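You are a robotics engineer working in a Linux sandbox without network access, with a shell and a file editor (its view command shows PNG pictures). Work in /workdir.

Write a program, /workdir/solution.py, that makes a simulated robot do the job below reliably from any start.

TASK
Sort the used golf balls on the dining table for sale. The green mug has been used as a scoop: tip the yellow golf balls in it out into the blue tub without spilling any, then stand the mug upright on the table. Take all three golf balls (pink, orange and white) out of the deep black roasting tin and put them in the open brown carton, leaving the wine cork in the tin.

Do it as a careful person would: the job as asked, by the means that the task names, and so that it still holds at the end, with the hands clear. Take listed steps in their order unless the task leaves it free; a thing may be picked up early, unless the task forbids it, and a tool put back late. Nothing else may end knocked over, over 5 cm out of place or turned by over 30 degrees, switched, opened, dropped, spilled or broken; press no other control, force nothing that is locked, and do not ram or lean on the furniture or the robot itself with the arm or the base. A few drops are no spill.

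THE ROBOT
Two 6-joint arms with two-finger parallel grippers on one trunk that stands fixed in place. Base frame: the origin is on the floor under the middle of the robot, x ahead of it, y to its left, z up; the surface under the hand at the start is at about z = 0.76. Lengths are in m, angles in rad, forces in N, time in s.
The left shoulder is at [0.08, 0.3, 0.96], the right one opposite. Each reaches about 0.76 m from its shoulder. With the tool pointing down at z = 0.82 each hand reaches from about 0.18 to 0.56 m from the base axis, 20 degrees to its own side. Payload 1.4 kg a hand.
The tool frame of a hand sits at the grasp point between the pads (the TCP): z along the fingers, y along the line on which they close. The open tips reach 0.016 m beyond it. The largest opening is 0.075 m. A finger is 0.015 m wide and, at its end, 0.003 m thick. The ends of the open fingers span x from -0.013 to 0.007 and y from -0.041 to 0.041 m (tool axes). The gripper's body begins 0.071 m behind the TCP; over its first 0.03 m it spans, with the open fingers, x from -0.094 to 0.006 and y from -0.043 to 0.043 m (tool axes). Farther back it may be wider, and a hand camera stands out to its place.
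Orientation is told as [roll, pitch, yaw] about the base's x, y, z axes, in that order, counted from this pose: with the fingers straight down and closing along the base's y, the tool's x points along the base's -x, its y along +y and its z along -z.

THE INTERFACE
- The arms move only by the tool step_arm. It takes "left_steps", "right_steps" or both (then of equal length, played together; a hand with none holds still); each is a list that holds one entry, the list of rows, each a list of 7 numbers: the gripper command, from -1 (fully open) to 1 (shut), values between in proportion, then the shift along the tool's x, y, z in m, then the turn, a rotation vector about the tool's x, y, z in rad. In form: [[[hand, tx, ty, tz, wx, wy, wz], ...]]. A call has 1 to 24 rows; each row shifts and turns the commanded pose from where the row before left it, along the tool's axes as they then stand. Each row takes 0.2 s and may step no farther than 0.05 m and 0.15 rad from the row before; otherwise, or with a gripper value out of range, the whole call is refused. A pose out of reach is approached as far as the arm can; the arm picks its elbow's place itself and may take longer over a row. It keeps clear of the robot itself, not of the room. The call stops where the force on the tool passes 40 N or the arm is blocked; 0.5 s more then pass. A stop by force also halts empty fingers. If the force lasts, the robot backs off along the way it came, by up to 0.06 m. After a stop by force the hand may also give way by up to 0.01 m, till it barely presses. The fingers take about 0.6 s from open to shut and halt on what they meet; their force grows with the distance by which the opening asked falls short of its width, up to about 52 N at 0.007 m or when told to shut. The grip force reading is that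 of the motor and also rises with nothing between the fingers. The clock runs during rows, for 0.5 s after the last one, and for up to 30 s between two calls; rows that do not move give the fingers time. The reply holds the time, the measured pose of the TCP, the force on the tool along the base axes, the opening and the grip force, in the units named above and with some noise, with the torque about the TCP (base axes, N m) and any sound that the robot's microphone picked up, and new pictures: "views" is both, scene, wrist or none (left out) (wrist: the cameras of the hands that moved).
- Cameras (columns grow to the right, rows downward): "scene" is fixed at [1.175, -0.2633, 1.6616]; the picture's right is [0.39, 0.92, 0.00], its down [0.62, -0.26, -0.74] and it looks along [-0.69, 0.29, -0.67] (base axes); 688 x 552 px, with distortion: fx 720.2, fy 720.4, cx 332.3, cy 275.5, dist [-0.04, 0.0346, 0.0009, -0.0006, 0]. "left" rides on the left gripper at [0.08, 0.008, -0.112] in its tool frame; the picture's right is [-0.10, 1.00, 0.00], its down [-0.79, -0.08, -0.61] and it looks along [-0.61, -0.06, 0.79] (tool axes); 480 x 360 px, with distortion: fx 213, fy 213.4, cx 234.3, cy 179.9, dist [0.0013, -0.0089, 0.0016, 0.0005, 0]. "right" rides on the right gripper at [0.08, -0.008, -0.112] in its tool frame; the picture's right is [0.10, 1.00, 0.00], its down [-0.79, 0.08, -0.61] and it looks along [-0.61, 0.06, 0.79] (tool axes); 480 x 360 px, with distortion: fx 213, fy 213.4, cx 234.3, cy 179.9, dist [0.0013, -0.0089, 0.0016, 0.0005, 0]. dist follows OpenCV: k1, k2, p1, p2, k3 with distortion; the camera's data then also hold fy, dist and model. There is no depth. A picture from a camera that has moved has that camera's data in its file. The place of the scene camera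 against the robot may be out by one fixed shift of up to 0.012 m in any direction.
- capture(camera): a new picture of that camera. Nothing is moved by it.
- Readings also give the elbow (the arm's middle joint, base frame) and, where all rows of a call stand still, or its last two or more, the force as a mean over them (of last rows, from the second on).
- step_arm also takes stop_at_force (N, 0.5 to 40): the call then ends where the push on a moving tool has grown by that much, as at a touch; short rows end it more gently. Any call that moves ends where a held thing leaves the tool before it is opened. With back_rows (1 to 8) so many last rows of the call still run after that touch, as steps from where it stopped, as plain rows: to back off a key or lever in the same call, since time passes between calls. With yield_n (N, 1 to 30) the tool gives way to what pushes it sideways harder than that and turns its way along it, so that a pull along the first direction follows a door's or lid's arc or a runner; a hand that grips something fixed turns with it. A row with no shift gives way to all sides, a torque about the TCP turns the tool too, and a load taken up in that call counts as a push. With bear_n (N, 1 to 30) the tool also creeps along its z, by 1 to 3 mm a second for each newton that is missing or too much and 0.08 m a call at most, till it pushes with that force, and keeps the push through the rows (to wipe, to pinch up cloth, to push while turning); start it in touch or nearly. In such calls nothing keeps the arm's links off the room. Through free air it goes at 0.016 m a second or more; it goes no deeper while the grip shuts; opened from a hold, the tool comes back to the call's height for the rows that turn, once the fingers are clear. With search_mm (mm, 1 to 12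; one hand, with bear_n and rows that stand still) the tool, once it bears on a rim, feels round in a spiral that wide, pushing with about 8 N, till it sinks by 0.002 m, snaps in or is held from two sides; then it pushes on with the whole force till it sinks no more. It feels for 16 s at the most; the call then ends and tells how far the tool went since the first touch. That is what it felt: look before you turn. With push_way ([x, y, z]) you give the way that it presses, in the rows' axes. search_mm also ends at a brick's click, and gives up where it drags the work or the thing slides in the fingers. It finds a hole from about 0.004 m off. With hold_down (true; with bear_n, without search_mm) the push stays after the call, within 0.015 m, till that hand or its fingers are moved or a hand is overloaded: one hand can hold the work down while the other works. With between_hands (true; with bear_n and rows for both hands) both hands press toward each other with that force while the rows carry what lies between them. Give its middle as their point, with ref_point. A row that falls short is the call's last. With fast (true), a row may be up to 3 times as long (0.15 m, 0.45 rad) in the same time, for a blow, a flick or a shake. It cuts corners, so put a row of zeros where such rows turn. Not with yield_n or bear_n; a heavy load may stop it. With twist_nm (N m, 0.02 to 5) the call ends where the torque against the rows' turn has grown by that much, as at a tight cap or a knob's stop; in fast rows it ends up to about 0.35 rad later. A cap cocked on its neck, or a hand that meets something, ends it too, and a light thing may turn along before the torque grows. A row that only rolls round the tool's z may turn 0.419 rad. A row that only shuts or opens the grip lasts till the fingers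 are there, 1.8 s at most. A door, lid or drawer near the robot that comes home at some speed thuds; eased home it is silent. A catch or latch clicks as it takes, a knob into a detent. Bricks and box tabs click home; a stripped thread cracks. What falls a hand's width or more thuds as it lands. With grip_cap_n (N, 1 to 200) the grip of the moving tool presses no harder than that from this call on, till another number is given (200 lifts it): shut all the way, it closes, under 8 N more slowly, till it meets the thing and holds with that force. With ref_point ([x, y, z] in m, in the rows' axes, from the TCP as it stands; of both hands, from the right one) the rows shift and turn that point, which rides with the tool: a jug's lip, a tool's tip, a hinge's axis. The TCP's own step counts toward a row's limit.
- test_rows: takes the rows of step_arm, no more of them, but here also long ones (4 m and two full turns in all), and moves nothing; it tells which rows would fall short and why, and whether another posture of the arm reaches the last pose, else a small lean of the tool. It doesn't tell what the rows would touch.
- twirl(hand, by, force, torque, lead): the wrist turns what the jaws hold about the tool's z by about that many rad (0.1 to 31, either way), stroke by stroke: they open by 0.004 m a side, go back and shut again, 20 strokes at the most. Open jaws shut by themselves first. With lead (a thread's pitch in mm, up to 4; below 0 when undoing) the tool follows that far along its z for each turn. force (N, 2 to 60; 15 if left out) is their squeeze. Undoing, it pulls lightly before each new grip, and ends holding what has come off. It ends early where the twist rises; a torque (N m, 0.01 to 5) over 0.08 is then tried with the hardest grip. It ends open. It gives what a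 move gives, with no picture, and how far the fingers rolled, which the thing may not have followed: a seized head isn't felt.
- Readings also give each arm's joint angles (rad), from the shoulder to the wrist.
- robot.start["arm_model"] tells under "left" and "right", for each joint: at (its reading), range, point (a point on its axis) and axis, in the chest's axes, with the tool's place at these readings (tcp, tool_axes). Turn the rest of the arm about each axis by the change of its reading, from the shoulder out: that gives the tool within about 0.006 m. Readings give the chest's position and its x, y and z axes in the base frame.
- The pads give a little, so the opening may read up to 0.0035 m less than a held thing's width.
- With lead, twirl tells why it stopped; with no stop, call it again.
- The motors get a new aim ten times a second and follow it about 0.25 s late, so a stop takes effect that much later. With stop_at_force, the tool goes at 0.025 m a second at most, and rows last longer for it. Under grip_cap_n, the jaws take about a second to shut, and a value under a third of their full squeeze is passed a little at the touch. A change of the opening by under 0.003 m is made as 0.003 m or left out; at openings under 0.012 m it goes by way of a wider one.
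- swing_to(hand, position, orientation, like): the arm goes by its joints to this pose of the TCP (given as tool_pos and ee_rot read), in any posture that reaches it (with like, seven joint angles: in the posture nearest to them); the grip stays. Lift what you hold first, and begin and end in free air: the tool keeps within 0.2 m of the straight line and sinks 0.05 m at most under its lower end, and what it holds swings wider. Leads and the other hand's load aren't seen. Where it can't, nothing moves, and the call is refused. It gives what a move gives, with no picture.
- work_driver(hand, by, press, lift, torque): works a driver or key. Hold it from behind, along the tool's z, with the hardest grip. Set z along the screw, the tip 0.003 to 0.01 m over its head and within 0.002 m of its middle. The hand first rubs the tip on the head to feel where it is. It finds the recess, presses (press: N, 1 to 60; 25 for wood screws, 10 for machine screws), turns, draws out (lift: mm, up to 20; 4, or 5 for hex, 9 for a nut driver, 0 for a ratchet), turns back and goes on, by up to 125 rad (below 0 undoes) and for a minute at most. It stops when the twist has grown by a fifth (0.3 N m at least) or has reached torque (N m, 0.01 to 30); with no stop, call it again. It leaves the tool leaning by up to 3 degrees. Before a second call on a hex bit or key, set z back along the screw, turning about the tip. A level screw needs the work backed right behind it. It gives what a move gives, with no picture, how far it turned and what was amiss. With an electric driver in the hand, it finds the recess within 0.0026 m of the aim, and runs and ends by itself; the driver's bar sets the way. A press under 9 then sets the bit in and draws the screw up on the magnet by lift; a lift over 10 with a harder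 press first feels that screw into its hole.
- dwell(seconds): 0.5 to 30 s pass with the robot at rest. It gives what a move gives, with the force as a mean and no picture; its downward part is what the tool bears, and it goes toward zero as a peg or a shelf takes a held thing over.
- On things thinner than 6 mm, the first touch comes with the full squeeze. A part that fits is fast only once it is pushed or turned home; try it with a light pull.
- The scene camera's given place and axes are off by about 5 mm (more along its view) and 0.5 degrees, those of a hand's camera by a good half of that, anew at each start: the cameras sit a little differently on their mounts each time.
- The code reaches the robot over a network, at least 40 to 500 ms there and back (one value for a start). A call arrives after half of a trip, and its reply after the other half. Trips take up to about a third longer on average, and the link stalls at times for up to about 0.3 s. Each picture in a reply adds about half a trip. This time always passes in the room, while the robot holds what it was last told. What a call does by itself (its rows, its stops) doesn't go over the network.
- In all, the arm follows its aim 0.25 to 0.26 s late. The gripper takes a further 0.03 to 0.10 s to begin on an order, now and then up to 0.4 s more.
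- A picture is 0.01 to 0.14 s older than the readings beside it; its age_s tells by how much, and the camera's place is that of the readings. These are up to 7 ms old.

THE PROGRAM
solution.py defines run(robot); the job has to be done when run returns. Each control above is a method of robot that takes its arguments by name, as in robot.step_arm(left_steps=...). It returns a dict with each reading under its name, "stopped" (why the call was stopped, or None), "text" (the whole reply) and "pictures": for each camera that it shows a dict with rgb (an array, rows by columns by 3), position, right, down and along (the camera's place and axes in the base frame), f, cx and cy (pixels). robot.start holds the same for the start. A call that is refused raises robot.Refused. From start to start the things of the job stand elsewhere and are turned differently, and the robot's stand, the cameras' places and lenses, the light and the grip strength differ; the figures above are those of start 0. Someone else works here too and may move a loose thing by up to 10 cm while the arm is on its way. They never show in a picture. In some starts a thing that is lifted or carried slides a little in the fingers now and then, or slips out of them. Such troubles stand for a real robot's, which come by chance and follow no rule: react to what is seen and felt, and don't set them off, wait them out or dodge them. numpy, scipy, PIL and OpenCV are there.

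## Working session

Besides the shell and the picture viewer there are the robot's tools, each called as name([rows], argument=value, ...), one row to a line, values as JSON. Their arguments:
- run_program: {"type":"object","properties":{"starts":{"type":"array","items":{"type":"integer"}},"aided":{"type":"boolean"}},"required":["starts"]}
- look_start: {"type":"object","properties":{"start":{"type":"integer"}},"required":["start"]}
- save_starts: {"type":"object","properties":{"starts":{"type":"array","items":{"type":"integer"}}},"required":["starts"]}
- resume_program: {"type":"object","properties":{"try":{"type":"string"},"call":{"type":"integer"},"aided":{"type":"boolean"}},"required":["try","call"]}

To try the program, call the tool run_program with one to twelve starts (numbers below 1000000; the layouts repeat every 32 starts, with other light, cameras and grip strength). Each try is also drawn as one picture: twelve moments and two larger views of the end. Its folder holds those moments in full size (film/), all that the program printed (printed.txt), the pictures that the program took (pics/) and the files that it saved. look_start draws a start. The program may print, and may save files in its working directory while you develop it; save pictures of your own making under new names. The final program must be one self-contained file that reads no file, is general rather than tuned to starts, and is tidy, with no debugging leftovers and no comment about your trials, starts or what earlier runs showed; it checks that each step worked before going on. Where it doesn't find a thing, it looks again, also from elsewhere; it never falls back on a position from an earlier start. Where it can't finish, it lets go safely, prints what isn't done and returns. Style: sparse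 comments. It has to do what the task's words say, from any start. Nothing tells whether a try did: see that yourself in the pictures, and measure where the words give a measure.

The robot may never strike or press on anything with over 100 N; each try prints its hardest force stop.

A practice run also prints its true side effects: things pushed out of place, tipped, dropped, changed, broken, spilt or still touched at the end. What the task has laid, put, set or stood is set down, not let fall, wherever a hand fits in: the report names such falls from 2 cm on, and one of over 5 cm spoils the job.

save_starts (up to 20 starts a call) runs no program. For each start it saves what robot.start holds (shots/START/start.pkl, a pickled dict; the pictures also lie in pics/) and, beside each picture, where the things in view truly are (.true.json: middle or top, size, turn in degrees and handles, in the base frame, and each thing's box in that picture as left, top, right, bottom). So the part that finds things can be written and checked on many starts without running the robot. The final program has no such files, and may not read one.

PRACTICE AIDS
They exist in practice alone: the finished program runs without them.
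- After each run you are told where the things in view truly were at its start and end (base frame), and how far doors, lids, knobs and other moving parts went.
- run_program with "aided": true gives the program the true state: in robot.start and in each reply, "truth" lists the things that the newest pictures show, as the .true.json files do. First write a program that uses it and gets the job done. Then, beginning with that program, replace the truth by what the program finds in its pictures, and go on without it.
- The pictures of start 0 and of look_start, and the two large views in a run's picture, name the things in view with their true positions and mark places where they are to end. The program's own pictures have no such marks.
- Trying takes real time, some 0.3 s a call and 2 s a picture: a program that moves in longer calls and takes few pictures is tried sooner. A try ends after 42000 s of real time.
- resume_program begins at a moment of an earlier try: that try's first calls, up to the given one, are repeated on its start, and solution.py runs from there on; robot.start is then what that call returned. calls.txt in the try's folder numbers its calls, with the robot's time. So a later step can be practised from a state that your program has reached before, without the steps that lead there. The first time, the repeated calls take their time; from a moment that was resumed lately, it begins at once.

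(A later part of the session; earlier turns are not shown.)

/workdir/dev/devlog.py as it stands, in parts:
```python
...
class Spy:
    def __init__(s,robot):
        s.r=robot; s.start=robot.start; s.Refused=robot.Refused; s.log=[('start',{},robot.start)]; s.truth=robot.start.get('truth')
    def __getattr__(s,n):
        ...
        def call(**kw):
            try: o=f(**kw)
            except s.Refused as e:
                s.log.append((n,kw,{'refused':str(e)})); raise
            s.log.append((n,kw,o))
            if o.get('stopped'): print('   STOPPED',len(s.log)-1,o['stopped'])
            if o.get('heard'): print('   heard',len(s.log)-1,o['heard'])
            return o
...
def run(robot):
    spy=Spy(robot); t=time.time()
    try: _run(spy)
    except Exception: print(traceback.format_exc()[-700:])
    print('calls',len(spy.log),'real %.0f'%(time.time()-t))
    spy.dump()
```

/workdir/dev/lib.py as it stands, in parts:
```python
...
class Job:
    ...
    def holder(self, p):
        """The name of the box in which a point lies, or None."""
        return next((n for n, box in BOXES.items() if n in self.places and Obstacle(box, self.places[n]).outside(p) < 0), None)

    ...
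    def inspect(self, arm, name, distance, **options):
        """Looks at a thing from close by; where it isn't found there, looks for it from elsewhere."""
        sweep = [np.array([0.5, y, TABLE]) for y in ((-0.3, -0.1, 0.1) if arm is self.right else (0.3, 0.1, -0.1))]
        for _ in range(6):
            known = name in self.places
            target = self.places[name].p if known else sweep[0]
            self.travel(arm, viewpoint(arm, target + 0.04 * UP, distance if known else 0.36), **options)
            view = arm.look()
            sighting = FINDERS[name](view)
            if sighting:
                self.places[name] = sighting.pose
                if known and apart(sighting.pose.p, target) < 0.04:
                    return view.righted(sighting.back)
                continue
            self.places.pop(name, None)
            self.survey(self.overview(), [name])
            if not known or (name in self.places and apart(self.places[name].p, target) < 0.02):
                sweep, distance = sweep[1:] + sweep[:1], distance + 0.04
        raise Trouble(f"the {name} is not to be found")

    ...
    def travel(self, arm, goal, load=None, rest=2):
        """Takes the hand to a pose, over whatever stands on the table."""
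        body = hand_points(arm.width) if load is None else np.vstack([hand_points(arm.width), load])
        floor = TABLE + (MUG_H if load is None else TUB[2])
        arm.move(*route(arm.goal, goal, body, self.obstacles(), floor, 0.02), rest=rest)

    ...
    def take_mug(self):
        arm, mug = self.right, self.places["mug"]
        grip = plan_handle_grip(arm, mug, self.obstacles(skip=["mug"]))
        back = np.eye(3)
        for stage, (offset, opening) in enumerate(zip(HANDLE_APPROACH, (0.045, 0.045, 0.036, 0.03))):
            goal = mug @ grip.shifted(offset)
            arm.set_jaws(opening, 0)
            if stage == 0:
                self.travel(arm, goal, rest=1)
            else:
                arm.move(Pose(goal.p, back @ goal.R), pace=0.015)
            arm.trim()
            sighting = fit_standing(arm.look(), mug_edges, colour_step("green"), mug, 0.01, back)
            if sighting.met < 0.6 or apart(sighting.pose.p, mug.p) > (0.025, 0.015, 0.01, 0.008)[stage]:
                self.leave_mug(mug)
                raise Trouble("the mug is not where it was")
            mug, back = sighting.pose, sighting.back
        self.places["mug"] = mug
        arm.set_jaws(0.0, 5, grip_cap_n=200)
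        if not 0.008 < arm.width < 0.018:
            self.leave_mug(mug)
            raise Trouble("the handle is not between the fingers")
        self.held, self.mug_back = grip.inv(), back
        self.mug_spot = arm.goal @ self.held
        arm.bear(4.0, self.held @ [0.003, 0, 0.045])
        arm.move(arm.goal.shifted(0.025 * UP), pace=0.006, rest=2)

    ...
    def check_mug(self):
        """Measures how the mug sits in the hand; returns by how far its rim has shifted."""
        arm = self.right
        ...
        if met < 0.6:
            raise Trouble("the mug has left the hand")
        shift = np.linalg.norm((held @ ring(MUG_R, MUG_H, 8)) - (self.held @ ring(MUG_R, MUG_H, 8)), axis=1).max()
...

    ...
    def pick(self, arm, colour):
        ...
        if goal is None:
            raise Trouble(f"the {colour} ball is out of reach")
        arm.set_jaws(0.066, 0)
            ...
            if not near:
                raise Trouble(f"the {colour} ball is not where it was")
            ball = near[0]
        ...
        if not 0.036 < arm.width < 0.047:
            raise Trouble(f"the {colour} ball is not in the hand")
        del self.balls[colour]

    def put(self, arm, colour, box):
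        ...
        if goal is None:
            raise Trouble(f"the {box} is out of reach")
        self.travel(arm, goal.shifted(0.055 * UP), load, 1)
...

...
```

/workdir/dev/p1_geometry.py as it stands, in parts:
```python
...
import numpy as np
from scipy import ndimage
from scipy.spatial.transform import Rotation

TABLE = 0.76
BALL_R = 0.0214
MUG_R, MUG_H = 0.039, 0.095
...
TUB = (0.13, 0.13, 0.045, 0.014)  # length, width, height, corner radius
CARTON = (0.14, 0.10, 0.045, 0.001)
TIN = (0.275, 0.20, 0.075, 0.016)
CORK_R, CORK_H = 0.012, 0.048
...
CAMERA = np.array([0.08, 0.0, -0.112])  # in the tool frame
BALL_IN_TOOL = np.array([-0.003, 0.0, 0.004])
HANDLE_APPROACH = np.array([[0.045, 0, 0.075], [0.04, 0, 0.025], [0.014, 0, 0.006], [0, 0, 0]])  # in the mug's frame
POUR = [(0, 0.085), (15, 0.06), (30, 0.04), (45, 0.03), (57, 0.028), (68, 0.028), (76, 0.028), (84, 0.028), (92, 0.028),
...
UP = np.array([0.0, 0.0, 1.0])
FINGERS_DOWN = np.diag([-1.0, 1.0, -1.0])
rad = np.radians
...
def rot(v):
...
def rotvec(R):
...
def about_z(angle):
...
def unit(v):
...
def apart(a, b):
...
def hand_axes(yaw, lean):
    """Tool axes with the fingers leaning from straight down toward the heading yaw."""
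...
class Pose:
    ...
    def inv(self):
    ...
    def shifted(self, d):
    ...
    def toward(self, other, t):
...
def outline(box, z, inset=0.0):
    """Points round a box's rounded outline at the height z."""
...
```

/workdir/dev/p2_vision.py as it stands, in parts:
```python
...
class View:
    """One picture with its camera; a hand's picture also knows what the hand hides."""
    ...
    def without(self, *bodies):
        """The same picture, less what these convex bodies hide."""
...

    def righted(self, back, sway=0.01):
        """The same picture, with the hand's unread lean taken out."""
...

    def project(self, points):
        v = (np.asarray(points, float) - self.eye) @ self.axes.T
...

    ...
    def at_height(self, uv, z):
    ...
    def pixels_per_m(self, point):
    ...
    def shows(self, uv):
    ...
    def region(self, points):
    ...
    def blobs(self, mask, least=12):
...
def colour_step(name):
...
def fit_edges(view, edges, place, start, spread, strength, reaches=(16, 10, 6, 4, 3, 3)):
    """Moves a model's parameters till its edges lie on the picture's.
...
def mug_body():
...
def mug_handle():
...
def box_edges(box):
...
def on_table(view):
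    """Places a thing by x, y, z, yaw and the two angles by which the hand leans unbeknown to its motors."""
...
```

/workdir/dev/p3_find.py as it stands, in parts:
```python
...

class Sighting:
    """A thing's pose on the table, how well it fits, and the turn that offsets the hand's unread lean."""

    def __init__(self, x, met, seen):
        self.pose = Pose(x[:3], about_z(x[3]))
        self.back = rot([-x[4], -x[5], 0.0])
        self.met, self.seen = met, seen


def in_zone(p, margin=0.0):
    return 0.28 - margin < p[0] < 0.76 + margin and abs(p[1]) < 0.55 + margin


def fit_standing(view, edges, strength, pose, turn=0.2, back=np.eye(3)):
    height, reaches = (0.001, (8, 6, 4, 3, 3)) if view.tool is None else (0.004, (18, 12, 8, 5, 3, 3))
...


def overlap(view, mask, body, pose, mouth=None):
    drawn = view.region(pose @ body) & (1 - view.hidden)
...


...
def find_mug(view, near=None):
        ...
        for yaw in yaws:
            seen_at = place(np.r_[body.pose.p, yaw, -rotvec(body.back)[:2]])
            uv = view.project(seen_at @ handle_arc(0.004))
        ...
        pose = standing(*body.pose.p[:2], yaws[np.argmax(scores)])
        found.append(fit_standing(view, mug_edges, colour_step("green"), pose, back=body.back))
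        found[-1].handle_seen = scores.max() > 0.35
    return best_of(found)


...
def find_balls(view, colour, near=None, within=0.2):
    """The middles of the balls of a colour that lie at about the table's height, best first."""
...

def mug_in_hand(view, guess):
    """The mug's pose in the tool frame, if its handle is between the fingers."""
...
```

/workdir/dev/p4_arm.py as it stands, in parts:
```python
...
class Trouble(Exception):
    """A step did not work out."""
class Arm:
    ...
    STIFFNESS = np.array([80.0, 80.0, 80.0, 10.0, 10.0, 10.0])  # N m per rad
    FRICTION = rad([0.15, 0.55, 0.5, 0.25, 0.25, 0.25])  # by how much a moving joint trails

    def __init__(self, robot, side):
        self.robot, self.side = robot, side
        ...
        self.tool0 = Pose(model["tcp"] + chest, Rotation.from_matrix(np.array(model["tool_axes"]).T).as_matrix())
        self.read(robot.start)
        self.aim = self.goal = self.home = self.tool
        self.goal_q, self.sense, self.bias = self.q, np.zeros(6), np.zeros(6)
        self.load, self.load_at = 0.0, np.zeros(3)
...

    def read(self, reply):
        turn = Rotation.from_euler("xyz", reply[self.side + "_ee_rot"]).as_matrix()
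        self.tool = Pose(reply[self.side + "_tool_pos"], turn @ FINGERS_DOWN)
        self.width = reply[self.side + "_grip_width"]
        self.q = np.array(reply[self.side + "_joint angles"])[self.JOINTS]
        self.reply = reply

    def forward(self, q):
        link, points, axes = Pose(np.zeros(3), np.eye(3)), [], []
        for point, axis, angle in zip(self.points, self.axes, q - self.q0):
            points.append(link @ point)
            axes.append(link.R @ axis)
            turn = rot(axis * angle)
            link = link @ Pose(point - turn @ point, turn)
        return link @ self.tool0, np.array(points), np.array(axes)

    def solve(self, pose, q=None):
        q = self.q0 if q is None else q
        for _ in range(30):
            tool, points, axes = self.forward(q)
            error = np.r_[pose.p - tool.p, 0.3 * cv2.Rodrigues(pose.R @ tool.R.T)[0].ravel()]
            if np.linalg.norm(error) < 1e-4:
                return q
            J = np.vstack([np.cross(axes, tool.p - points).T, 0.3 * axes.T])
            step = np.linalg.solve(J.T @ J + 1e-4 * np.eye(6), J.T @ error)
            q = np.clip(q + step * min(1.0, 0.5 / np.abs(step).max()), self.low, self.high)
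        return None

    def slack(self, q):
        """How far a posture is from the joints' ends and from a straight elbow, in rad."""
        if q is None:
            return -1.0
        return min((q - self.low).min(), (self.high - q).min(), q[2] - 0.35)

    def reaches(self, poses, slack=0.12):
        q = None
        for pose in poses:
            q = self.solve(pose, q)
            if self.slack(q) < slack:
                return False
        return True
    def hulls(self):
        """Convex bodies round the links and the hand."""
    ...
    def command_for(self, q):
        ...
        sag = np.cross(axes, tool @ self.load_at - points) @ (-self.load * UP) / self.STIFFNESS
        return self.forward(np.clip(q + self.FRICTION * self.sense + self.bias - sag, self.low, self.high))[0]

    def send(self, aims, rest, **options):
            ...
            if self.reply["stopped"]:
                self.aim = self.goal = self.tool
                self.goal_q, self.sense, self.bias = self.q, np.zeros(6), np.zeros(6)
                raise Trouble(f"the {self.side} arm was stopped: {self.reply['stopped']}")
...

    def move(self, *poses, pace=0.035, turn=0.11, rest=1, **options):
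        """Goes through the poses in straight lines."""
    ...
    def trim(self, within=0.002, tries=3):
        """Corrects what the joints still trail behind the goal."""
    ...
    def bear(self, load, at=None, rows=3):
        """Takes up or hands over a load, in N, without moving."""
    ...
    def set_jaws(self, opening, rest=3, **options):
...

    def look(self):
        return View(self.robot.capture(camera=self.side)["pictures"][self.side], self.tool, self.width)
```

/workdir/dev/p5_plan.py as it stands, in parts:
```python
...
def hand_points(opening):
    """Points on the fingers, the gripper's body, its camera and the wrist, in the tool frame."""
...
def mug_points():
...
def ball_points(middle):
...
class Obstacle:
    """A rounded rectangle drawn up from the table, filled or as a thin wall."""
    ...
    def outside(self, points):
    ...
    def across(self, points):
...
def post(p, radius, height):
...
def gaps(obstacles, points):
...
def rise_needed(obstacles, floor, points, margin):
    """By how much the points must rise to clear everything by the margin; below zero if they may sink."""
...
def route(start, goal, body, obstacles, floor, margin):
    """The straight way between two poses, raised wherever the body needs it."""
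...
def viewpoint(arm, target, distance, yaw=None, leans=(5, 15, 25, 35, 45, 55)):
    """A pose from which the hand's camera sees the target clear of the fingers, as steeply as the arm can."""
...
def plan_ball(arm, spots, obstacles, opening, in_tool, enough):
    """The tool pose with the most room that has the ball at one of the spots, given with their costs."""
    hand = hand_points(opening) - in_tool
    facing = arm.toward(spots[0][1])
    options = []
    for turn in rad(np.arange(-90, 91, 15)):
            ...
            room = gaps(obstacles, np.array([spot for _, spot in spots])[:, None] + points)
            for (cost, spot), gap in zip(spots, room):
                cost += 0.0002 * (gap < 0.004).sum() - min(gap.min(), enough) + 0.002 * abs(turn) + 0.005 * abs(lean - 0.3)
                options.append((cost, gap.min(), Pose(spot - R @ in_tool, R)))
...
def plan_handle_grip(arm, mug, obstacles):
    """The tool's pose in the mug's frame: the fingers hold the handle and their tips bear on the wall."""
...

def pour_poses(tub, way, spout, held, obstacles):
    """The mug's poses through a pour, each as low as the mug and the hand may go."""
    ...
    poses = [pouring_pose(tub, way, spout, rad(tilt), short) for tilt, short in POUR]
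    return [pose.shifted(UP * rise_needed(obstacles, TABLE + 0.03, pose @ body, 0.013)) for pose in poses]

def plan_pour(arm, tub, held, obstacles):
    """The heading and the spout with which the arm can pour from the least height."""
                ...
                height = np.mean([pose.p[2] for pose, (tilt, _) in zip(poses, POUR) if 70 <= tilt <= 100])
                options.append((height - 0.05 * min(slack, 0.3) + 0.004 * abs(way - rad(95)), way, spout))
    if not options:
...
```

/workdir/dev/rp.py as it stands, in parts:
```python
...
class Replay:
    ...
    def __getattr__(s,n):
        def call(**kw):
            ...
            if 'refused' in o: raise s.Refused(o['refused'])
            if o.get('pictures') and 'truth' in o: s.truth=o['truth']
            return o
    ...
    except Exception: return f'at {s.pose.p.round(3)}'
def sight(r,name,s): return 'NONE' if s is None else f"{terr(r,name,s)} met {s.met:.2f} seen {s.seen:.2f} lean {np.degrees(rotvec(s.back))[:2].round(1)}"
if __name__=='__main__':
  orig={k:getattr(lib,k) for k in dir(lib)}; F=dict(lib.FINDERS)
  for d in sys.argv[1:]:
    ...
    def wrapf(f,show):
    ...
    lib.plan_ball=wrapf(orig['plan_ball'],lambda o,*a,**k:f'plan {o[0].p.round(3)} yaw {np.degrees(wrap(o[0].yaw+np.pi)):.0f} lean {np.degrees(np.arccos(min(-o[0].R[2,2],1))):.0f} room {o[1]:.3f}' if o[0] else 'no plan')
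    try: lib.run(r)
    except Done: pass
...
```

```bash
cd /workdir/dev; python3 - <<'E'
s=open('p1_geometry.py').read()
s=s.replace("from scipy import ndimage\n","from scipy import ndimage\nfrom scipy.optimize import least_squares\n")
open('p1_geometry.py','w').write(s)

s=open('p2_vision.py').read()
old=s[s.index('    def righted('):s.index('    def project(')]
new='''    def moved(self, by, sway):
        """The same picture, taken from a corrected place."""
        other = copy.copy(self)
        other.eye, other.axes, other.tool, other.sway = by @ self.eye, self.axes @ by.R.T, by @ self.tool, sway
        return other

'''
s=s.replace(old,new)
open('p2_vision.py','w').write(s)

s=open('p3_find.py').read()
old=s[s.index('class Sighting'):s.index('def in_zone')]
new='''class Sighting:
    """A thing's pose on the table, its pose as the camera has it, and how well its edges fit."""

    def __init__(self, view, x, met, seen):
        self.pose = Pose(x[:3], about_z(x[3]))
        self.apparent, self.lean = on_table(view)(x), x[4:]
        self.met, self.seen = met, seen


'''
s=s.replace(old,new)
old=s[s.index('def fit_standing'):s.index('def overlap')]
new='''def fit_standing(view, edges, strength, pose, turn=0.2, lean=(0.0, 0.0)):
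    height, reaches = (0.001, (8, 6, 4, 3, 3)) if view.tool is None else (0.006, (18, 12, 8, 5, 3, 3))
    start = [*pose.p[:2], TABLE, pose.yaw, *lean]
    spread = [0.02, 0.02, height, turn, view.sway, view.sway]
    return Sighting(view, *fit_edges(view, edges, on_table(view), start, spread, strength, reaches))


'''
s=s.replace(old,new)
s=s.replace("seen_at = place(np.r_[body.pose.p, yaw, -rotvec(body.back)[:2]])","seen_at = place(np.r_[body.pose.p, yaw, body.lean])")
s=s.replace("pose, back=body.back))\n        found[-1].handle_seen = scores.max() > 0.35\n","pose, lean=body.lean))\n")
s=s.replace('''def mug_in_hand(''','''def find_cork(view, tin):
    r, g, b = cv2.split(cv2.GaussianBlur(view.rgb, (0, 0), 1))
    size = int(0.045 * view.pixels_per_m(tin.p)) | 1
    raised = cv2.morphologyEx(r, cv2.MORPH_TOPHAT, np.ones((size, size), np.uint8))
    tan = (r - b > 0.2 * r) & (r - g > 0.08 * r) & (r - g < 0.4 * r) & (g > b) & (raised > 18)
    mask = tan & (view.region(tin @ outline(TIN, TIN[2], 0.006)) > view.hidden)
    for _, area, middle in view.blobs(cv2.morphologyEx(mask.astype(np.uint8), cv2.MORPH_OPEN, np.ones((4, 4)))):
        p = view.at_height(middle, TABLE + CORK_H / 2)[0]
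        if 0.25 < area / (2 * CORK_R * CORK_H * view.pixels_per_m(p) ** 2) < 1.6:
            return p
    return None


def mug_in_hand(''')
open('p3_find.py','w').write(s)

s=open('p4_arm.py').read()
s=s.replace('''  # by how much a moving joint trails
''','''  # by how much a moving joint trails
    SPREAD = np.array([0.06] * 6 + [0.003] * 3 + [0.02] * 2)  # of the joints' zeros, the tool's and the base's places
''')
s=s.replace('''        self.read(robot.start)
        self.aim = self.goal = self.home = self.tool
''','''        self.errors, self.marks = np.zeros(11), []
        self.read(robot.start)
        self.aim, self.goal = self.reading, self.tool
''')
old=s[s.index('    def read(self'):s.index('    def solve(')]
new='''    def read(self, reply):
        turn = Rotation.from_euler("xyz", reply[self.side + "_ee_rot"]).as_matrix()
        self.reading = Pose(reply[self.side + "_tool_pos"], turn @ FINGERS_DOWN)
        self.q = np.array(reply[self.side + "_joint angles"])[self.JOINTS]
        self.tool = self.forward(self.q)[0] @ self.nominal(self.q)[0].inv() @ self.reading
        self.width = reply[self.side + "_grip_width"]
        self.reply = reply

    def nominal(self, q):
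        """The tool's pose and the joints' points and axes, as the motors have them."""
        link, points, axes = Pose(np.zeros(3), np.eye(3)), [], []
        for point, axis, angle in zip(self.points, self.axes, q - self.q0):
            points.append(link @ point)
            axes.append(link.R @ axis)
            turn = rot(axis * angle)
            link = link @ Pose(point - turn @ point, turn)
        return link @ self.tool0, np.array(points), np.array(axes)

    def forward(self, q, errors=None):
        """The same in the scene camera's frame, corrected by what has been learnt."""
        errors = self.errors if errors is None else errors
        tool, points, axes = self.nominal(q + errors[:6])
        shift = np.r_[errors[9:], 0.0]
        return Pose(tool @ errors[6:9] + shift, tool.R), points + shift, axes

    def learn(self, pairs):
        """Calibrates the arm from points as its camera has them now and as they are known to lie."""
        self.marks += [(self.q, self.forward(self.q)[0].inv() @ seen, known) for seen, known in pairs]

        def misses(errors):
            rows = [errors / self.SPREAD, (self.forward(self.q0, errors * (np.arange(11) < 9))[0].p - self.tool0.p) / 0.004]
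            for q, seen, known in self.marks:
                miss, sight = self.forward(q, errors)[0].inv() @ known - seen, unit(seen - CAMERA)
                rows.append((miss - 0.65 * sight * (miss @ sight)) / 0.0025)
            return np.concatenate(rows)

        self.errors = least_squares(misses, self.errors, x_scale=self.SPREAD, loss="soft_l1", f_scale=2).x
        self.goal = self.forward(self.goal_q)[0]
        self.read(self.reply)

'''
s=s.replace(old,new)
s=s.replace("return self.forward(np.clip(q + self.FRICTION","return self.nominal(np.clip(q + self.FRICTION")
s=s.replace("                self.aim = self.goal = self.tool\n","                self.aim, self.goal = self.reading, self.tool\n")
old=s[s.index('    def look(self'):]
new='''    def look(self):
        view = View(self.robot.capture(camera=self.side)["pictures"][self.side], self.reading, self.width)
        return view.moved(self.tool @ self.reading.inv(), 0.015 if len(self.marks) > 2 else 0.05)


'''
s=s.replace(old,new)
open('p4_arm.py','w').write(s)

s=open('p5_plan.py').read()
s=s.replace('''    hand = hand_points(opening) - in_tool
''','''    hand = hand_points(opening) - in_tool
    sight = np.linspace(0.2, 1, 20)[:, None] * (CAMERA - in_tool)
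''')
s=s.replace('''            for (cost, spot), gap in zip(spots, room):
''','''            blind = gaps(obstacles, spots[0][1] + sight @ R.T).min() < 0.008
            for (cost, spot), gap in zip(spots, room):
                cost += 0.004 * blind * (len(spots) == 1)
''')
open('p5_plan.py','w').write(s)
E
cat > p6_task.py <<'E'
# ---------------------------------------------------------------- the job

FINDERS = {"mug": find_mug, "tub": find_tub, "carton": find_carton, "tin": find_tin}
BOXES = {"tub": TUB, "carton": CARTON, "tin": TIN}
COLOURS = ("orange", "white", "pink")


class Job:
    def __init__(self, robot):
        self.robot = robot
        self.left, self.right = Arm(robot, "left"), Arm(robot, "right")
        self.places, self.balls, self.cork = {}, {}, None
        self.held = None  # the mug in the right tool's frame
        self.mug_spot, self.pour_path = None, []

    # ---- knowing where things are

    def overview(self, picture=None):
        view = View(picture or self.robot.capture(camera="scene")["pictures"]["scene"])
        return view.without(*self.left.hulls(), *self.right.hulls())

    def survey(self, view, names=FINDERS):
        """Notes the things that a picture shows, and returns their sightings."""
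        found = {name: FINDERS[name](view) for name in names if name != "mug" or self.held is None}
        found = {name: sighting for name, sighting in found.items() if sighting}
        self.places.update({name: sighting.pose for name, sighting in found.items()})
        return found

    def note_balls(self, view, box):
        """Notes the coloured balls in a box, and returns those that the picture shows."""
        found = {}
        for colour in COLOURS:
            inside = [p for p in find_balls(view, colour, self.places[box].p) if self.holder(p) == box]
            if inside:
                found[colour] = inside[0]
        self.balls.update(found)
        return found

    def calibrate(self, arm, target, distance, yaw=None):
        """Matches the hand's view of the things to the scene camera's."""
        self.travel(arm, viewpoint(arm, target, distance, yaw))
        close, far = arm.look(), self.overview()
        pairs = []
        for name, known in self.survey(far).items():
            seen = FINDERS[name](close, known.pose.p)
            if seen and min(seen.seen, known.seen) > 0.7 and min(seen.met, known.met) > 0.65:
                pairs.append((seen.apparent @ [0, 0, 0.04], known.pose @ [0, 0, 0.04]))
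        for colour, known in self.note_balls(far, "tin").items() if "tin" in self.places else ():
            pairs += [(seen, known) for seen in find_balls(close, colour, known, 0.065)[:1]]
        arm.learn(pairs)

    def obstacles(self, hollow=(), skip=()):
        found = [Obstacle(box, self.places[n], n in hollow) for n, box in BOXES.items() if n in self.places]
        if "mug" in self.places and self.held is None and "mug" not in skip:
            mug = self.places["mug"]
            found += [post(mug.p, MUG_R, MUG_H), post(mug @ [MUG_R + 0.02, 0, 0], 0.02, MUG_H)]
        if self.cork is not None:
            found.append(post(self.cork, CORK_R, CORK_H))
        return found + [post(p, BALL_R, 2 * BALL_R + 0.003) for colour, p in self.balls.items() if colour not in skip]

    def holder(self, p):
        """The name of the box in which a point lies, or None."""
        return next((n for n, box in BOXES.items() if n in self.places and Obstacle(box, self.places[n]).outside(p) < 0), None)

    def inspect(self, arm, name, distance, load=None):
        """Looks at a thing from close by; where it isn't found there, looks for it from elsewhere."""
        sweep = [np.array([0.5, y, TABLE]) for y in ((-0.3, -0.1, 0.1) if arm is self.right else (0.3, 0.1, -0.1))]
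        for _ in range(6):
            known = name in self.places
            target = self.places[name].p if known else sweep[0]
            self.travel(arm, viewpoint(arm, target + 0.04 * UP, distance if known else 0.36), load)
            view = arm.look()
            view = view if load is None else view.without(view.tool @ load)
            if self.survey(view, [name]):
                if known and apart(self.places[name].p, target) < 0.04:
                    return view
                continue
            self.places.pop(name, None)
            self.survey(self.overview(), [name])
            if not known or (name in self.places and apart(self.places[name].p, target) < 0.02):
                sweep, distance = sweep[1:] + sweep[:1], distance + 0.04
        raise Trouble(f"the {name} is not to be found")

    # ---- moving

    def travel(self, arm, goal, load=None, rest=2):
        """Takes the hand to a pose, over whatever stands on the table."""
        body = hand_points(arm.width) if load is None else np.vstack([hand_points(arm.width), load])
        floor = TABLE + (MUG_H if load is None else TUB[2])
        arm.move(*route(arm.goal, goal, body, self.obstacles(), floor, 0.02), rest=rest)

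    def park(self, arm):
        spot = np.array([0.29, 0.4 if arm is self.left else -0.4, 0.96])
        self.travel(arm, Pose(spot, hand_axes(arm.toward(spot), 0.0)))

    # ---- the mug

    def take_mug(self):
        arm, mug = self.right, self.places["mug"]
        grip = plan_handle_grip(arm, mug, self.obstacles(skip=["mug"]))
        for stage, (offset, opening) in enumerate(zip(HANDLE_APPROACH, (0.045, 0.04, 0.03))):
            arm.set_jaws(opening, 0)
            if stage == 0:
                self.travel(arm, mug @ grip.shifted(offset), rest=1)
            else:
                arm.move(*[mug @ grip.shifted(offset + d) for d in [np.array([0.025, 0, 0.015]) * (stage == 1), 0]], pace=0.015)
            arm.trim()
            sighting = fit_standing(arm.look(), mug_edges, colour_step("green"), mug, 0.01)
            if sighting.met < 0.6 or apart(sighting.pose.p, mug.p) > (0.02, 0.012, 0.008)[stage]:
                self.leave_mug(mug)
                raise Trouble("the mug is not where it was")
            mug = sighting.pose
        self.places["mug"] = mug
        arm.set_jaws(0.0, 5, grip_cap_n=200)
        if not 0.008 < arm.width < 0.018:
            self.leave_mug(mug)
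            raise Trouble("the handle is not between the fingers")
        self.held, self.mug_spot = grip.inv(), arm.goal @ grip.inv()
        arm.bear(4.0, self.held @ [0.003, 0, 0.045])
        arm.move(arm.goal.shifted(0.025 * UP), pace=0.006, rest=2)

    def leave_mug(self, mug):
        arm = self.right
        arm.set_jaws(0.045)
        arm.move(arm.goal.shifted(mug.R @ [0.025, 0, 0.015]), arm.goal.shifted(mug.R @ [0.03, 0, 0.06]), pace=0.015)

    def check_mug(self):
        """Measures how the mug sits in the hand, and returns the picture."""
        arm = self.right
        view = arm.look()
        held, met = mug_in_hand(view, self.held) if arm.width > 0.006 else (None, 0.0)
        if met < 0.6:
            raise Trouble("the mug has left the hand")
        self.held, arm.load_at = held, held @ [0.003, 0, 0.045]
        return view.without(view.tool @ held @ mug_body(), view.tool @ held @ mug_handle())

    def carry_mug(self, *poses, **options):
        self.right.move(*[pose @ self.held.inv() for pose in poses], **options)

    def carry_upright(self, goal):
        body = np.vstack([mug_points(), self.held.inv() @ hand_points(self.right.width)])
        self.carry_mug(*route(self.right.goal @ self.held, goal, body, self.obstacles(), TABLE + 0.02, 0.018), pace=0.02, turn=0.08)

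    def pour(self):
        arm = self.right
        self.check_mug()
        way, spout = plan_pour(arm, self.places["tub"], self.held, self.obstacles(["tub"]))

        def replan(margin):
            self.pour_path = pour_poses(self.places["tub"], way, spout, self.held, self.obstacles(["tub"]), margin)
            return self.pour_path

        self.carry_upright(replan(0.02)[0])
        for first, last, margin in ((1, 1, 0.02), (2, 3, 0.02), (4, 4, 0.015)):
            self.carry_mug(*replan(margin)[first:last + 1], pace=0.015, turn=0.07)
            arm.trim(0.003, 2)
            tub = fit_standing(self.check_mug(), box_edges(TUB), colour_step("blue"), self.places["tub"], 0.05)
            if tub.met < 0.6 or apart(tub.pose.p, self.places["tub"].p) > 0.025:
                raise Trouble("the tub is not where it was")
            self.places["tub"] = tub.pose
        for pose in replan(0.012)[5:9]:
            self.carry_mug(pose, pace=0.01, turn=0.03, rest=2)
            arm.look()
        arm.load = 3.1
        self.carry_mug(*self.pour_path[9:], pace=0.01, turn=0.05, rest=4)

    def stand_mug(self):
        arm, spot = self.right, self.mug_spot
        upright = (arm.goal @ self.held).R[2, 2]
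        back = [pose.shifted(0.015 * UP) for pose in self.pour_path[::-1] if pose.R[2, 2] > upright]
        self.carry_mug((arm.goal @ self.held).shifted(0.015 * UP), *back, pace=0.025, turn=0.1)
        self.pour_path = []
        self.carry_upright(spot.shifted(0.02 * UP))
        self.check_mug()
        self.carry_mug(spot.shifted(0.006 * UP), pace=0.006)
        arm.bear(0.0)
        self.carry_mug(spot, pace=0.004)
        self.held = None
        self.leave_mug(spot)

    def empty_mug(self):
        arm = self.right
        self.park(self.left)
        self.calibrate(arm, np.array([0.52, -0.1, TABLE]), 0.42, 0.1)
        self.calibrate(arm, self.places["tub"].p + 0.04 * UP, 0.28)
        self.inspect(arm, "mug", 0.26)
        self.take_mug()
        self.pour()
        self.stand_mug()
        self.inspect(arm, "mug", 0.26)
        self.park(arm)

    # ---- the balls

    def pick(self, arm, colour):
        ball = self.balls[colour]
        goal, room = plan_ball(arm, [(0.0, ball)], self.obstacles(BOXES, [colour]), 0.066, BALL_IN_TOOL, 0.02)
        if goal is None:
            raise Trouble(f"the {colour} ball is out of reach")
        arm.set_jaws(0.066, 0)
        self.travel(arm, goal.shifted(0.07 * UP), rest=1)
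        arm.trim()
        near = find_balls(arm.look(), colour, ball, 0.025)
        if not near:
            raise Trouble(f"the {colour} ball is not where it was")
        for _ in range(2):
            arm.move(Pose(near[0] - goal.R @ BALL_IN_TOOL, goal.R), pace=0.02)
            arm.trim()
            near = find_balls(arm.look(), colour, near[0], 0.04)
            if not near or np.linalg.norm(near[0] - arm.tool @ BALL_IN_TOOL) < 0.005:
                break
        arm.set_jaws(0.0, 6, grip_cap_n=30)
        arm.bear(0.45, BALL_IN_TOOL, 1)
        arm.move(arm.goal.shifted(0.09 * UP), pace=0.02)
        if not 0.036 < arm.width < 0.047:
            raise Trouble(f"the {colour} ball is not in the hand")
        del self.balls[colour]

    def put(self, arm, colour, box):
        load = ball_points(BALL_IN_TOOL)
        self.note_balls(self.inspect(arm, box, 0.24, load), box)
        place, size = self.places[box], BOXES[box]
        last = sum(self.holder(p) == box for p in self.balls.values()) > 1
        obstacles = self.obstacles(BOXES)
        spots = []
        for x in np.linspace(-1, 1, 9) * (size[0] / 2 - 0.032):
            for y in np.linspace(-1, 1, 5) * (size[1] / 2 - 0.032):
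                for drop in (0.002, 0.007):
                    p = place @ [x, y, BALL_R + 0.002 + drop]
                    room = min(o.across(p) for o in obstacles) - BALL_R
                    spots.append((0.3 * drop - min(room, 0.008) - (0.0 if last else 0.15 * abs(x) + 0.05 * abs(y)), p))
        spots = sorted(spots, key=lambda s: s[0])[:50]
        goal, room = plan_ball(arm, spots, obstacles, 0.052, BALL_IN_TOOL, 0.008)
        if goal is None:
            raise Trouble(f"the {box} is out of reach")
        self.travel(arm, goal.shifted(0.06 * UP), load, 1)
        arm.trim()
        view = arm.look()
        fit_standing(view.without(view.tool @ load), carton_edges, card_step, place, 0.05)
        arm.move(goal, pace=0.012)
        arm.trim()
        arm.bear(0.0, rows=1)
        arm.set_jaws(0.052, 4)
        arm.look()
        arm.move(goal.shifted(0.09 * UP), pace=0.02)
        self.balls[colour] = goal @ BALL_IN_TOOL

    def move_balls(self):
        arm = self.left
        self.calibrate(arm, np.array([0.52, 0.1, TABLE]), 0.42, -0.1)
        self.calibrate(arm, self.places["carton"].p + 0.04 * UP, 0.28)
        for colour in COLOURS:
            view = self.inspect(arm, "tin", 0.34)
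            self.note_balls(view, "tin")
            self.cork = find_cork(view, self.places["tin"])
            self.pick(arm, colour)
            self.put(arm, colour, "carton")
        self.note_balls(self.inspect(arm, "carton", 0.24), "carton")
        self.park(arm)


def run(robot):
    job = Job(robot)
    job.survey(job.overview(robot.start["pictures"]["scene"]))
    job.empty_mug()
    job.move_balls()
E
python3 - <<'E'
s=open('p5_plan.py').read()
s=s.replace("def pour_poses(tub, way, spout, held, obstacles):","def pour_poses(tub, way, spout, held, obstacles, margin=0.012):")
s=s.replace("rise_needed(obstacles, TABLE + 0.03, pose @ body, 0.013)","rise_needed(obstacles, tub.p[2] + 0.03, pose @ body, margin)")
s=s.replace("+ 0.004 * abs(way - rad(95)), way, spout))","+ 0.004 * abs(way - rad(95)) - 0.01 * spout, way, spout))")
open('p5_plan.py','w').write(s)
s=open('p1_geometry.py').read()
s=s.replace("[[0.045, 0, 0.075], [0.04, 0, 0.025], [0.014, 0, 0.006], [0, 0, 0]]","[[0.045, 0, 0.075], [0.014, 0, 0.006], [0, 0, 0]]")
open('p1_geometry.py','w').write(s)
s=open('devlog.py').read()
s=s.replace("            try: o=f(**kw)\n","            t=time.time()\n            try: o=f(**kw)\n").replace("            s.log.append((n,kw,o))\n","            s.log.append((n,kw,o)); s.t[n]=s.t.get(n,0)+time.time()-t\n").replace("s.r=robot;","s.r=robot; s.t={};")
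s=s.replace("'real %.0f'%(time.time()-t))","'real %.0f'%(time.time()-t),{k:round(v) for k,v in spy.t.items()})")
open('devlog.py','w').write(s)
s=open('rp.py').read()
s=s.replace("np.degrees(rotvec(s.back))[:2].round(1)","np.degrees(s.lean).round(1)")
s=s.replace("    try: lib.run(r)","""    def learn(a,pairs):
        LEARN(a,pairs); print(r.i,a.side,'learn',len(pairs),np.degrees(a.errors[:6]).round(1),(a.errors[6:]*1e3).round(0),'res',[int(1e3*np.linalg.norm(a.forward(q)[0]@x-k)) for q,x,k in a.marks])
    lib.Arm.learn=learn
    lib.find_cork=wrapf(orig['find_cork'],lambda o,*a:f"cork {o if o is None else [((o-t['centre'])*1e3).round() for t in r.truth or [] if 'cork' in t['name']]}")
    try: lib.run(r)""").replace("F=dict(lib.FINDERS)","F=dict(lib.FINDERS); LEARN=lib.Arm.learn")
open('rp.py','w').write(s)
E
./build.sh devlog.py; python3 -c "import sys; sys.path.insert(0,'/workdir'); import solution"
```

```text
(no output)
```

run_program(starts=[7,15,10], aided=true)

```text
start 7: the program ran to its end; ended at 49 s after 27 calls; force stops 0; side effects: mug is still touched; picture: runs/008_start7/film.png
truly, at the start (base frame, m): mug middle [0.523, -0.205, 0.807], turned 179.0 degrees; clean-ball tub middle [0.575, 0.056, 0.782], turned -2.0 degrees; muddy golf ball middle [0.544, -0.194, 0.788], turned -78.0 degrees; golf ball middle [0.538, -0.219, 0.822], turned 19.0 degrees; dining table top [0.502, 0.045, 0.76], turned -91.0 degrees; muddy golf ball middle [0.437, 0.247, 0.785], turned -91.0 degrees; sale carton middle [0.425, -0.033, 0.782], turned -91.0 degrees; muddy golf ball middle [0.577, 0.243, 0.785], turned -91.0 degrees; muddy golf ball middle [0.507, 0.245, 0.785], turned -91.0 degrees; roasting tin middle [0.504, 0.245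, 0.797], turned -91.0 degrees; wine cork middle [0.615, 0.177, 0.786], turned -91.0 degrees; monoxide detector test button middle [0.679, 0.327, 0.797], slid to -0.0 (shut 0.0, open 0.003); monoxide detector middle [0.712, 0.355, 0.777], turned -91.0 degrees; battery tester middle [0.701, 0.209, 0.777], turned -91.0 degrees; food pouch middle [0.714, -0.27, 0.767]; battery tester contact slider middle [0.718, 0.174, 0.801], slid to 0.0 (shut 0.0, open 0.01)
truly, at the end (base frame, m): mug middle [0.618, -0.023, 0.874], turned -120.0 degrees; clean-ball tub middle [0.575, 0.056, 0.782], turned -2.0 degrees; golf ball middle [0.636, 0.006, 0.883], turned -106.0 degrees; dining table top [0.502, 0.045, 0.76], turned -91.0 degrees; muddy golf ball middle [0.437, 0.247, 0.785], turned -91.0 degrees; sale carton middle [0.425, -0.033, 0.782], turned -91.0 degrees; muddy golf ball middle [0.577, 0.243, 0.785], turned -91.0 degrees; muddy golf ball middle [0.507, 0.245, 0.785], turned -91.0 degrees; twenty pence coin middle [0.686, 0.011, 0.765], turned 133.0 degrees; ten pence coin middle [0.687, 0.041, 0.765], turned 150.0 degrees; twenty pence coin middle [0.716, 0.011, 0.765], turned 133.0 degrees; label printer freezer button middle [0.776, -0.061, 0.812], slid to -0.0 (shut 0.0, open 0.003); pound coin middle [0.717, 0.04, 0.765], turned 21.0 degrees; label printer wine button middle [0.775, -0.097, 0.812], slid to -0.0 (shut 0.0, open 0.003); one penny coin middle [0.688, 0.07, 0.765], turned 91.0 degrees; fifty pence coin middle [0.746, 0.01, 0.765], turned -150.0 degrees
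truly, parts that move: monoxide detector test button slides from 0 (shut) to 3 (open) mm: -0 at the start, -0 to -0 on the way, -0 at the end; battery tester contact slider slides from 0 (shut) to 10 (open) mm: 0 at the start, 0 to 0 on the way, 0 at the end; vacuum sealer start button slides from 0 (shut) to 3 (open) mm: -0 at the start, -0 to -0 on the way, -0 at the end; vacuum sealer stop button slides from 0 (shut) to 3 (open) mm: -0 at the start, -0 to -0 on the way, -0 at the end; label printer balls button slides from 0 (shut) to 3 (open) mm: -0 at the start, -0 to -0 on the way, -0 at the end; label printer wine button slides from 0 (shut) to 3 (open) mm: -0 at the start, -0 to -0 on the way, -0 at the end; label printer freezer button slides from 0 (shut) to 3 (open) mm: -0 at the start, -0 to -0 on the way, -0 at the end; label printer power switch turns from -9 (shut) to 9 (open) degrees: -9 at the start, -9 to -9 on the way, -9 at the end
Traceback (most recent call last):
  File "solution.py", line 1231, in run
    try: _run(spy)
         ~~~~^^^^^
  File "solution.py", line 1206, in run
    job.empty_mug()
    ~~~~~~~~~~~~~^^
  File "solution.py", line 1129, in empty_mug
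    self.pour()
    ~~~~~~~~~^^
  File "solution.py", line 1100, in pour
    raise Trouble("the tub is not where it was")
<run_path>.Trouble: the tub is not where it was

calls 28 real 178 {'step_arm': 148, 'capture': 22}

start 15: the program ran to its end; ended at 34 s after 17 calls; force stops 0; side effects: none; picture: runs/008_start15/film.png
truly, at the start (base frame, m): mug middle [0.548, -0.333, 0.807], turned 176.0 degrees; clean-ball tub middle [0.595, -0.151, 0.782], turned -89.0 degrees; muddy golf ball middle [0.57, -0.322, 0.788], turned -81.0 degrees; golf ball middle [0.562, -0.347, 0.822], turned 16.0 degrees; dining table top [0.54, -0.081, 0.76], turned -94.0 degrees; muddy golf ball middle [0.486, 0.124, 0.785], turned -94.0 degrees; sale carton middle [0.459, -0.155, 0.782], turned -94.0 degrees; muddy golf ball middle [0.626, 0.113, 0.785], turned -94.0 degrees; muddy golf ball middle [0.556, 0.118, 0.785], turned -94.0 degrees; roasting tin middle [0.553, 0.118, 0.797], turned -94.0 degrees; monoxide detector test button middle [0.732, 0.191, 0.797], slid to -0.0 (shut 0.0, open 0.003); muddy golf ball middle [0.758, 0.359, 0.784], turned -9.0 degrees; wine cork middle [0.661, 0.045, 0.786], turned -94.0 degrees; monoxide detector middle [0.767, 0.217, 0.777], turned -94.0 degrees; vacuum sealer start button middle [0.676, -0.684, 0.882], slid to -0.0 (shut 0.0, open 0.003); vacuum sealer stop button middle [0.671, -0.743, 0.882], slid to -0.0 (shut 0.0, open 0.003)
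truly, at the end (base frame, m): mug middle [0.548, -0.333, 0.807], turned 176.0 degrees; clean-ball tub middle [0.595, -0.151, 0.782], turned -89.0 degrees; muddy golf ball middle [0.57, -0.322, 0.788], turned -81.0 degrees; golf ball middle [0.562, -0.347, 0.822], turned 16.0 degrees; dining table top [0.54, -0.081, 0.76], turned -94.0 degrees; muddy golf ball middle [0.486, 0.124, 0.785], turned -94.0 degrees; sale carton middle [0.459, -0.155, 0.782], turned -94.0 degrees; muddy golf ball middle [0.626, 0.113, 0.785], turned -94.0 degrees; muddy golf ball middle [0.556, 0.118, 0.785], turned -94.0 degrees; food pouch middle [0.735, -0.407, 0.767]; label printer balls button middle [0.802, -0.273, 0.812], slid to -0.0 (shut 0.0, open 0.003); twenty pence coin middle [0.722, -0.125, 0.765], turned 130.0 degrees; label printer wine button middle [0.805, -0.237, 0.812], slid to -0.0 (shut 0.0, open 0.003); ten pence coin middle [0.725, -0.095, 0.765], turned 147.0 degrees; twenty pence coin middle [0.752, -0.127, 0.765], turned 130.0 degrees; label printer freezer button middle [0.808, -0.201, 0.812], slid to -0.0 (shut 0.0, open 0.003)
truly, parts that move: monoxide detector test button slides from 0 (shut) to 3 (open) mm: -0 at the start, -0 to -0 on the way, -0 at the end; vacuum sealer start button slides from 0 (shut) to 3 (open) mm: -0 at the start, -0 to -0 on the way, -0 at the end; vacuum sealer stop button slides from 0 (shut) to 3 (open) mm: -0 at the start, -0 to -0 on the way, -0 at the end; label printer balls button slides from 0 (shut) to 3 (open) mm: -0 at the start, -0 to -0 on the way, -0 at the end; label printer wine button slides from 0 (shut) to 3 (open) mm: -0 at the start, -0 to -0 on the way, -0 at the end; label printer power switch turns from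 -9 (shut) to 9 (open) degrees: -9 at the start, -9 to -9 on the way, -9 at the end; label printer freezer button slides from 0 (shut) to 3 (open) mm: -0 at the start, -0 to -0 on the way, -0 at the end
Traceback (most recent call last):
  File "solution.py", line 1231, in run
    try: _run(spy)
         ~~~~^^^^^
  File "solution.py", line 1206, in run
    job.empty_mug()
    ~~~~~~~~~~~~~^^
  File "solution.py", line 1128, in empty_mug
    self.take_mug()
    ~~~~~~~~~~~~~^^
  File "solution.py", line 1052, in take_mug
    raise Trouble("the mug is not where it was")
<run_path>.Trouble: the mug is not where it was

calls 18 real 108 {'step_arm': 82, 'capture': 15}

start 10: the program ran to its end; ended at 35 s after 21 calls; force stops 0; side effects: mug is still touched; picture: runs/008_start10/film.png
truly, at the start (base frame, m): mug middle [0.578, -0.231, 0.807], turned 179.0 degrees; clean-ball tub middle [0.638, 0.027, 0.782], turned -5.0 degrees; muddy golf ball middle [0.6, -0.219, 0.788], turned -78.0 degrees; golf ball middle [0.593, -0.244, 0.822], turned 20.0 degrees; dining table top [0.554, 0.019, 0.76], turned -91.0 degrees; muddy golf ball middle [0.487, 0.22, 0.785], turned -91.0 degrees; sale carton middle [0.484, -0.084, 0.782], turned -90.0 degrees; muddy golf ball middle [0.627, 0.218, 0.785], turned -91.0 degrees; muddy golf ball middle [0.557, 0.219, 0.785], turned -91.0 degrees; roasting tin middle [0.554, 0.219, 0.797], turned -91.0 degrees; wine cork middle [0.666, 0.153, 0.786], turned -91.0 degrees; monoxide detector test button middle [0.728, 0.303, 0.797], slid to -0.0 (shut 0.0, open 0.003); monoxide detector middle [0.761, 0.332, 0.777], turned -91.0 degrees; battery tester middle [0.752, 0.186, 0.777], turned -91.0 degrees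; food pouch middle [0.771, -0.294, 0.767]; muddy golf ball middle [0.743, 0.473, 0.784], turned -5.0 degrees
truly, at the end (base frame, m): mug middle [0.58, -0.232, 0.828], turned -180.0 degrees; clean-ball tub middle [0.638, 0.027, 0.782], turned -5.0 degrees; muddy golf ball middle [0.6, -0.22, 0.809], turned -80.0 degrees; golf ball middle [0.595, -0.245, 0.843], turned 31.0 degrees; dining table top [0.554, 0.019, 0.76], turned -91.0 degrees; muddy golf ball middle [0.487, 0.22, 0.785], turned -91.0 degrees; sale carton middle [0.484, -0.084, 0.782], turned -90.0 degrees; muddy golf ball middle [0.627, 0.218, 0.785], turned -91.0 degrees; muddy golf ball middle [0.557, 0.219, 0.785], turned -91.0 degrees; food pouch middle [0.771, -0.294, 0.767]; label printer balls button middle [0.828, -0.155, 0.812], slid to -0.0 (shut 0.0, open 0.003); twenty pence coin middle [0.739, -0.012, 0.765], turned 134.0 degrees; label printer wine button middle [0.829, -0.119, 0.812], slid to -0.0 (shut 0.0, open 0.003); twenty pence coin middle [0.769, -0.013, 0.765], turned 134.0 degrees; label printer freezer button middle [0.829, -0.083, 0.812], slid to -0.0 (shut 0.0, open 0.003); ten pence coin middle [0.739, 0.017, 0.765], turned 151.0 degrees
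truly, parts that move: monoxide detector test button slides from 0 (shut) to 3 (open) mm: -0 at the start, -0 to -0 on the way, -0 at the end; vacuum sealer start button slides from 0 (shut) to 3 (open) mm: -0 at the start, -0 to -0 on the way, -0 at the end; label printer balls button slides from 0 (shut) to 3 (open) mm: -0 at the start, -0 to -0 on the way, -0 at the end; label printer wine button slides from 0 (shut) to 3 (open) mm: -0 at the start, -0 to -0 on the way, -0 at the end; label printer power switch turns from -9 (shut) to 9 (open) degrees: -9 at the start, -9 to -9 on the way, -9 at the end; label printer freezer button slides from 0 (shut) to 3 (open) mm: -0 at the start, -0 to -0 on the way, -0 at the end
Traceback (most recent call last):
  File "solution.py", line 1231, in run
    try: _run(spy)
         ~~~~^^^^^
  File "solution.py", line 1206, in run
    job.empty_mug()
    ~~~~~~~~~~~~~^^
  File "solution.py", line 1129, in empty_mug
    self.pour()
    ~~~~~~~~~^^
  File "solution.py", line 1088, in pour
    way, spout = plan_pour(arm, self.places["tub"], self.held, self.obstacles(["tub"]))
                 ~~~~~~~~~^^^^^^^^^^^^^^^^^^^^^^^^^^^^^^^^^^^^^^^^^^^^^^^^^^^^^^^^^^^^^
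  File "solution.py", line 938, in plan_pour
    raise Trouble("the tub is out of reach")
<run_path>.Trouble: the tub is out of reach

calls 22 real 120 {'step_arm': 94, 'capture': 15}
```

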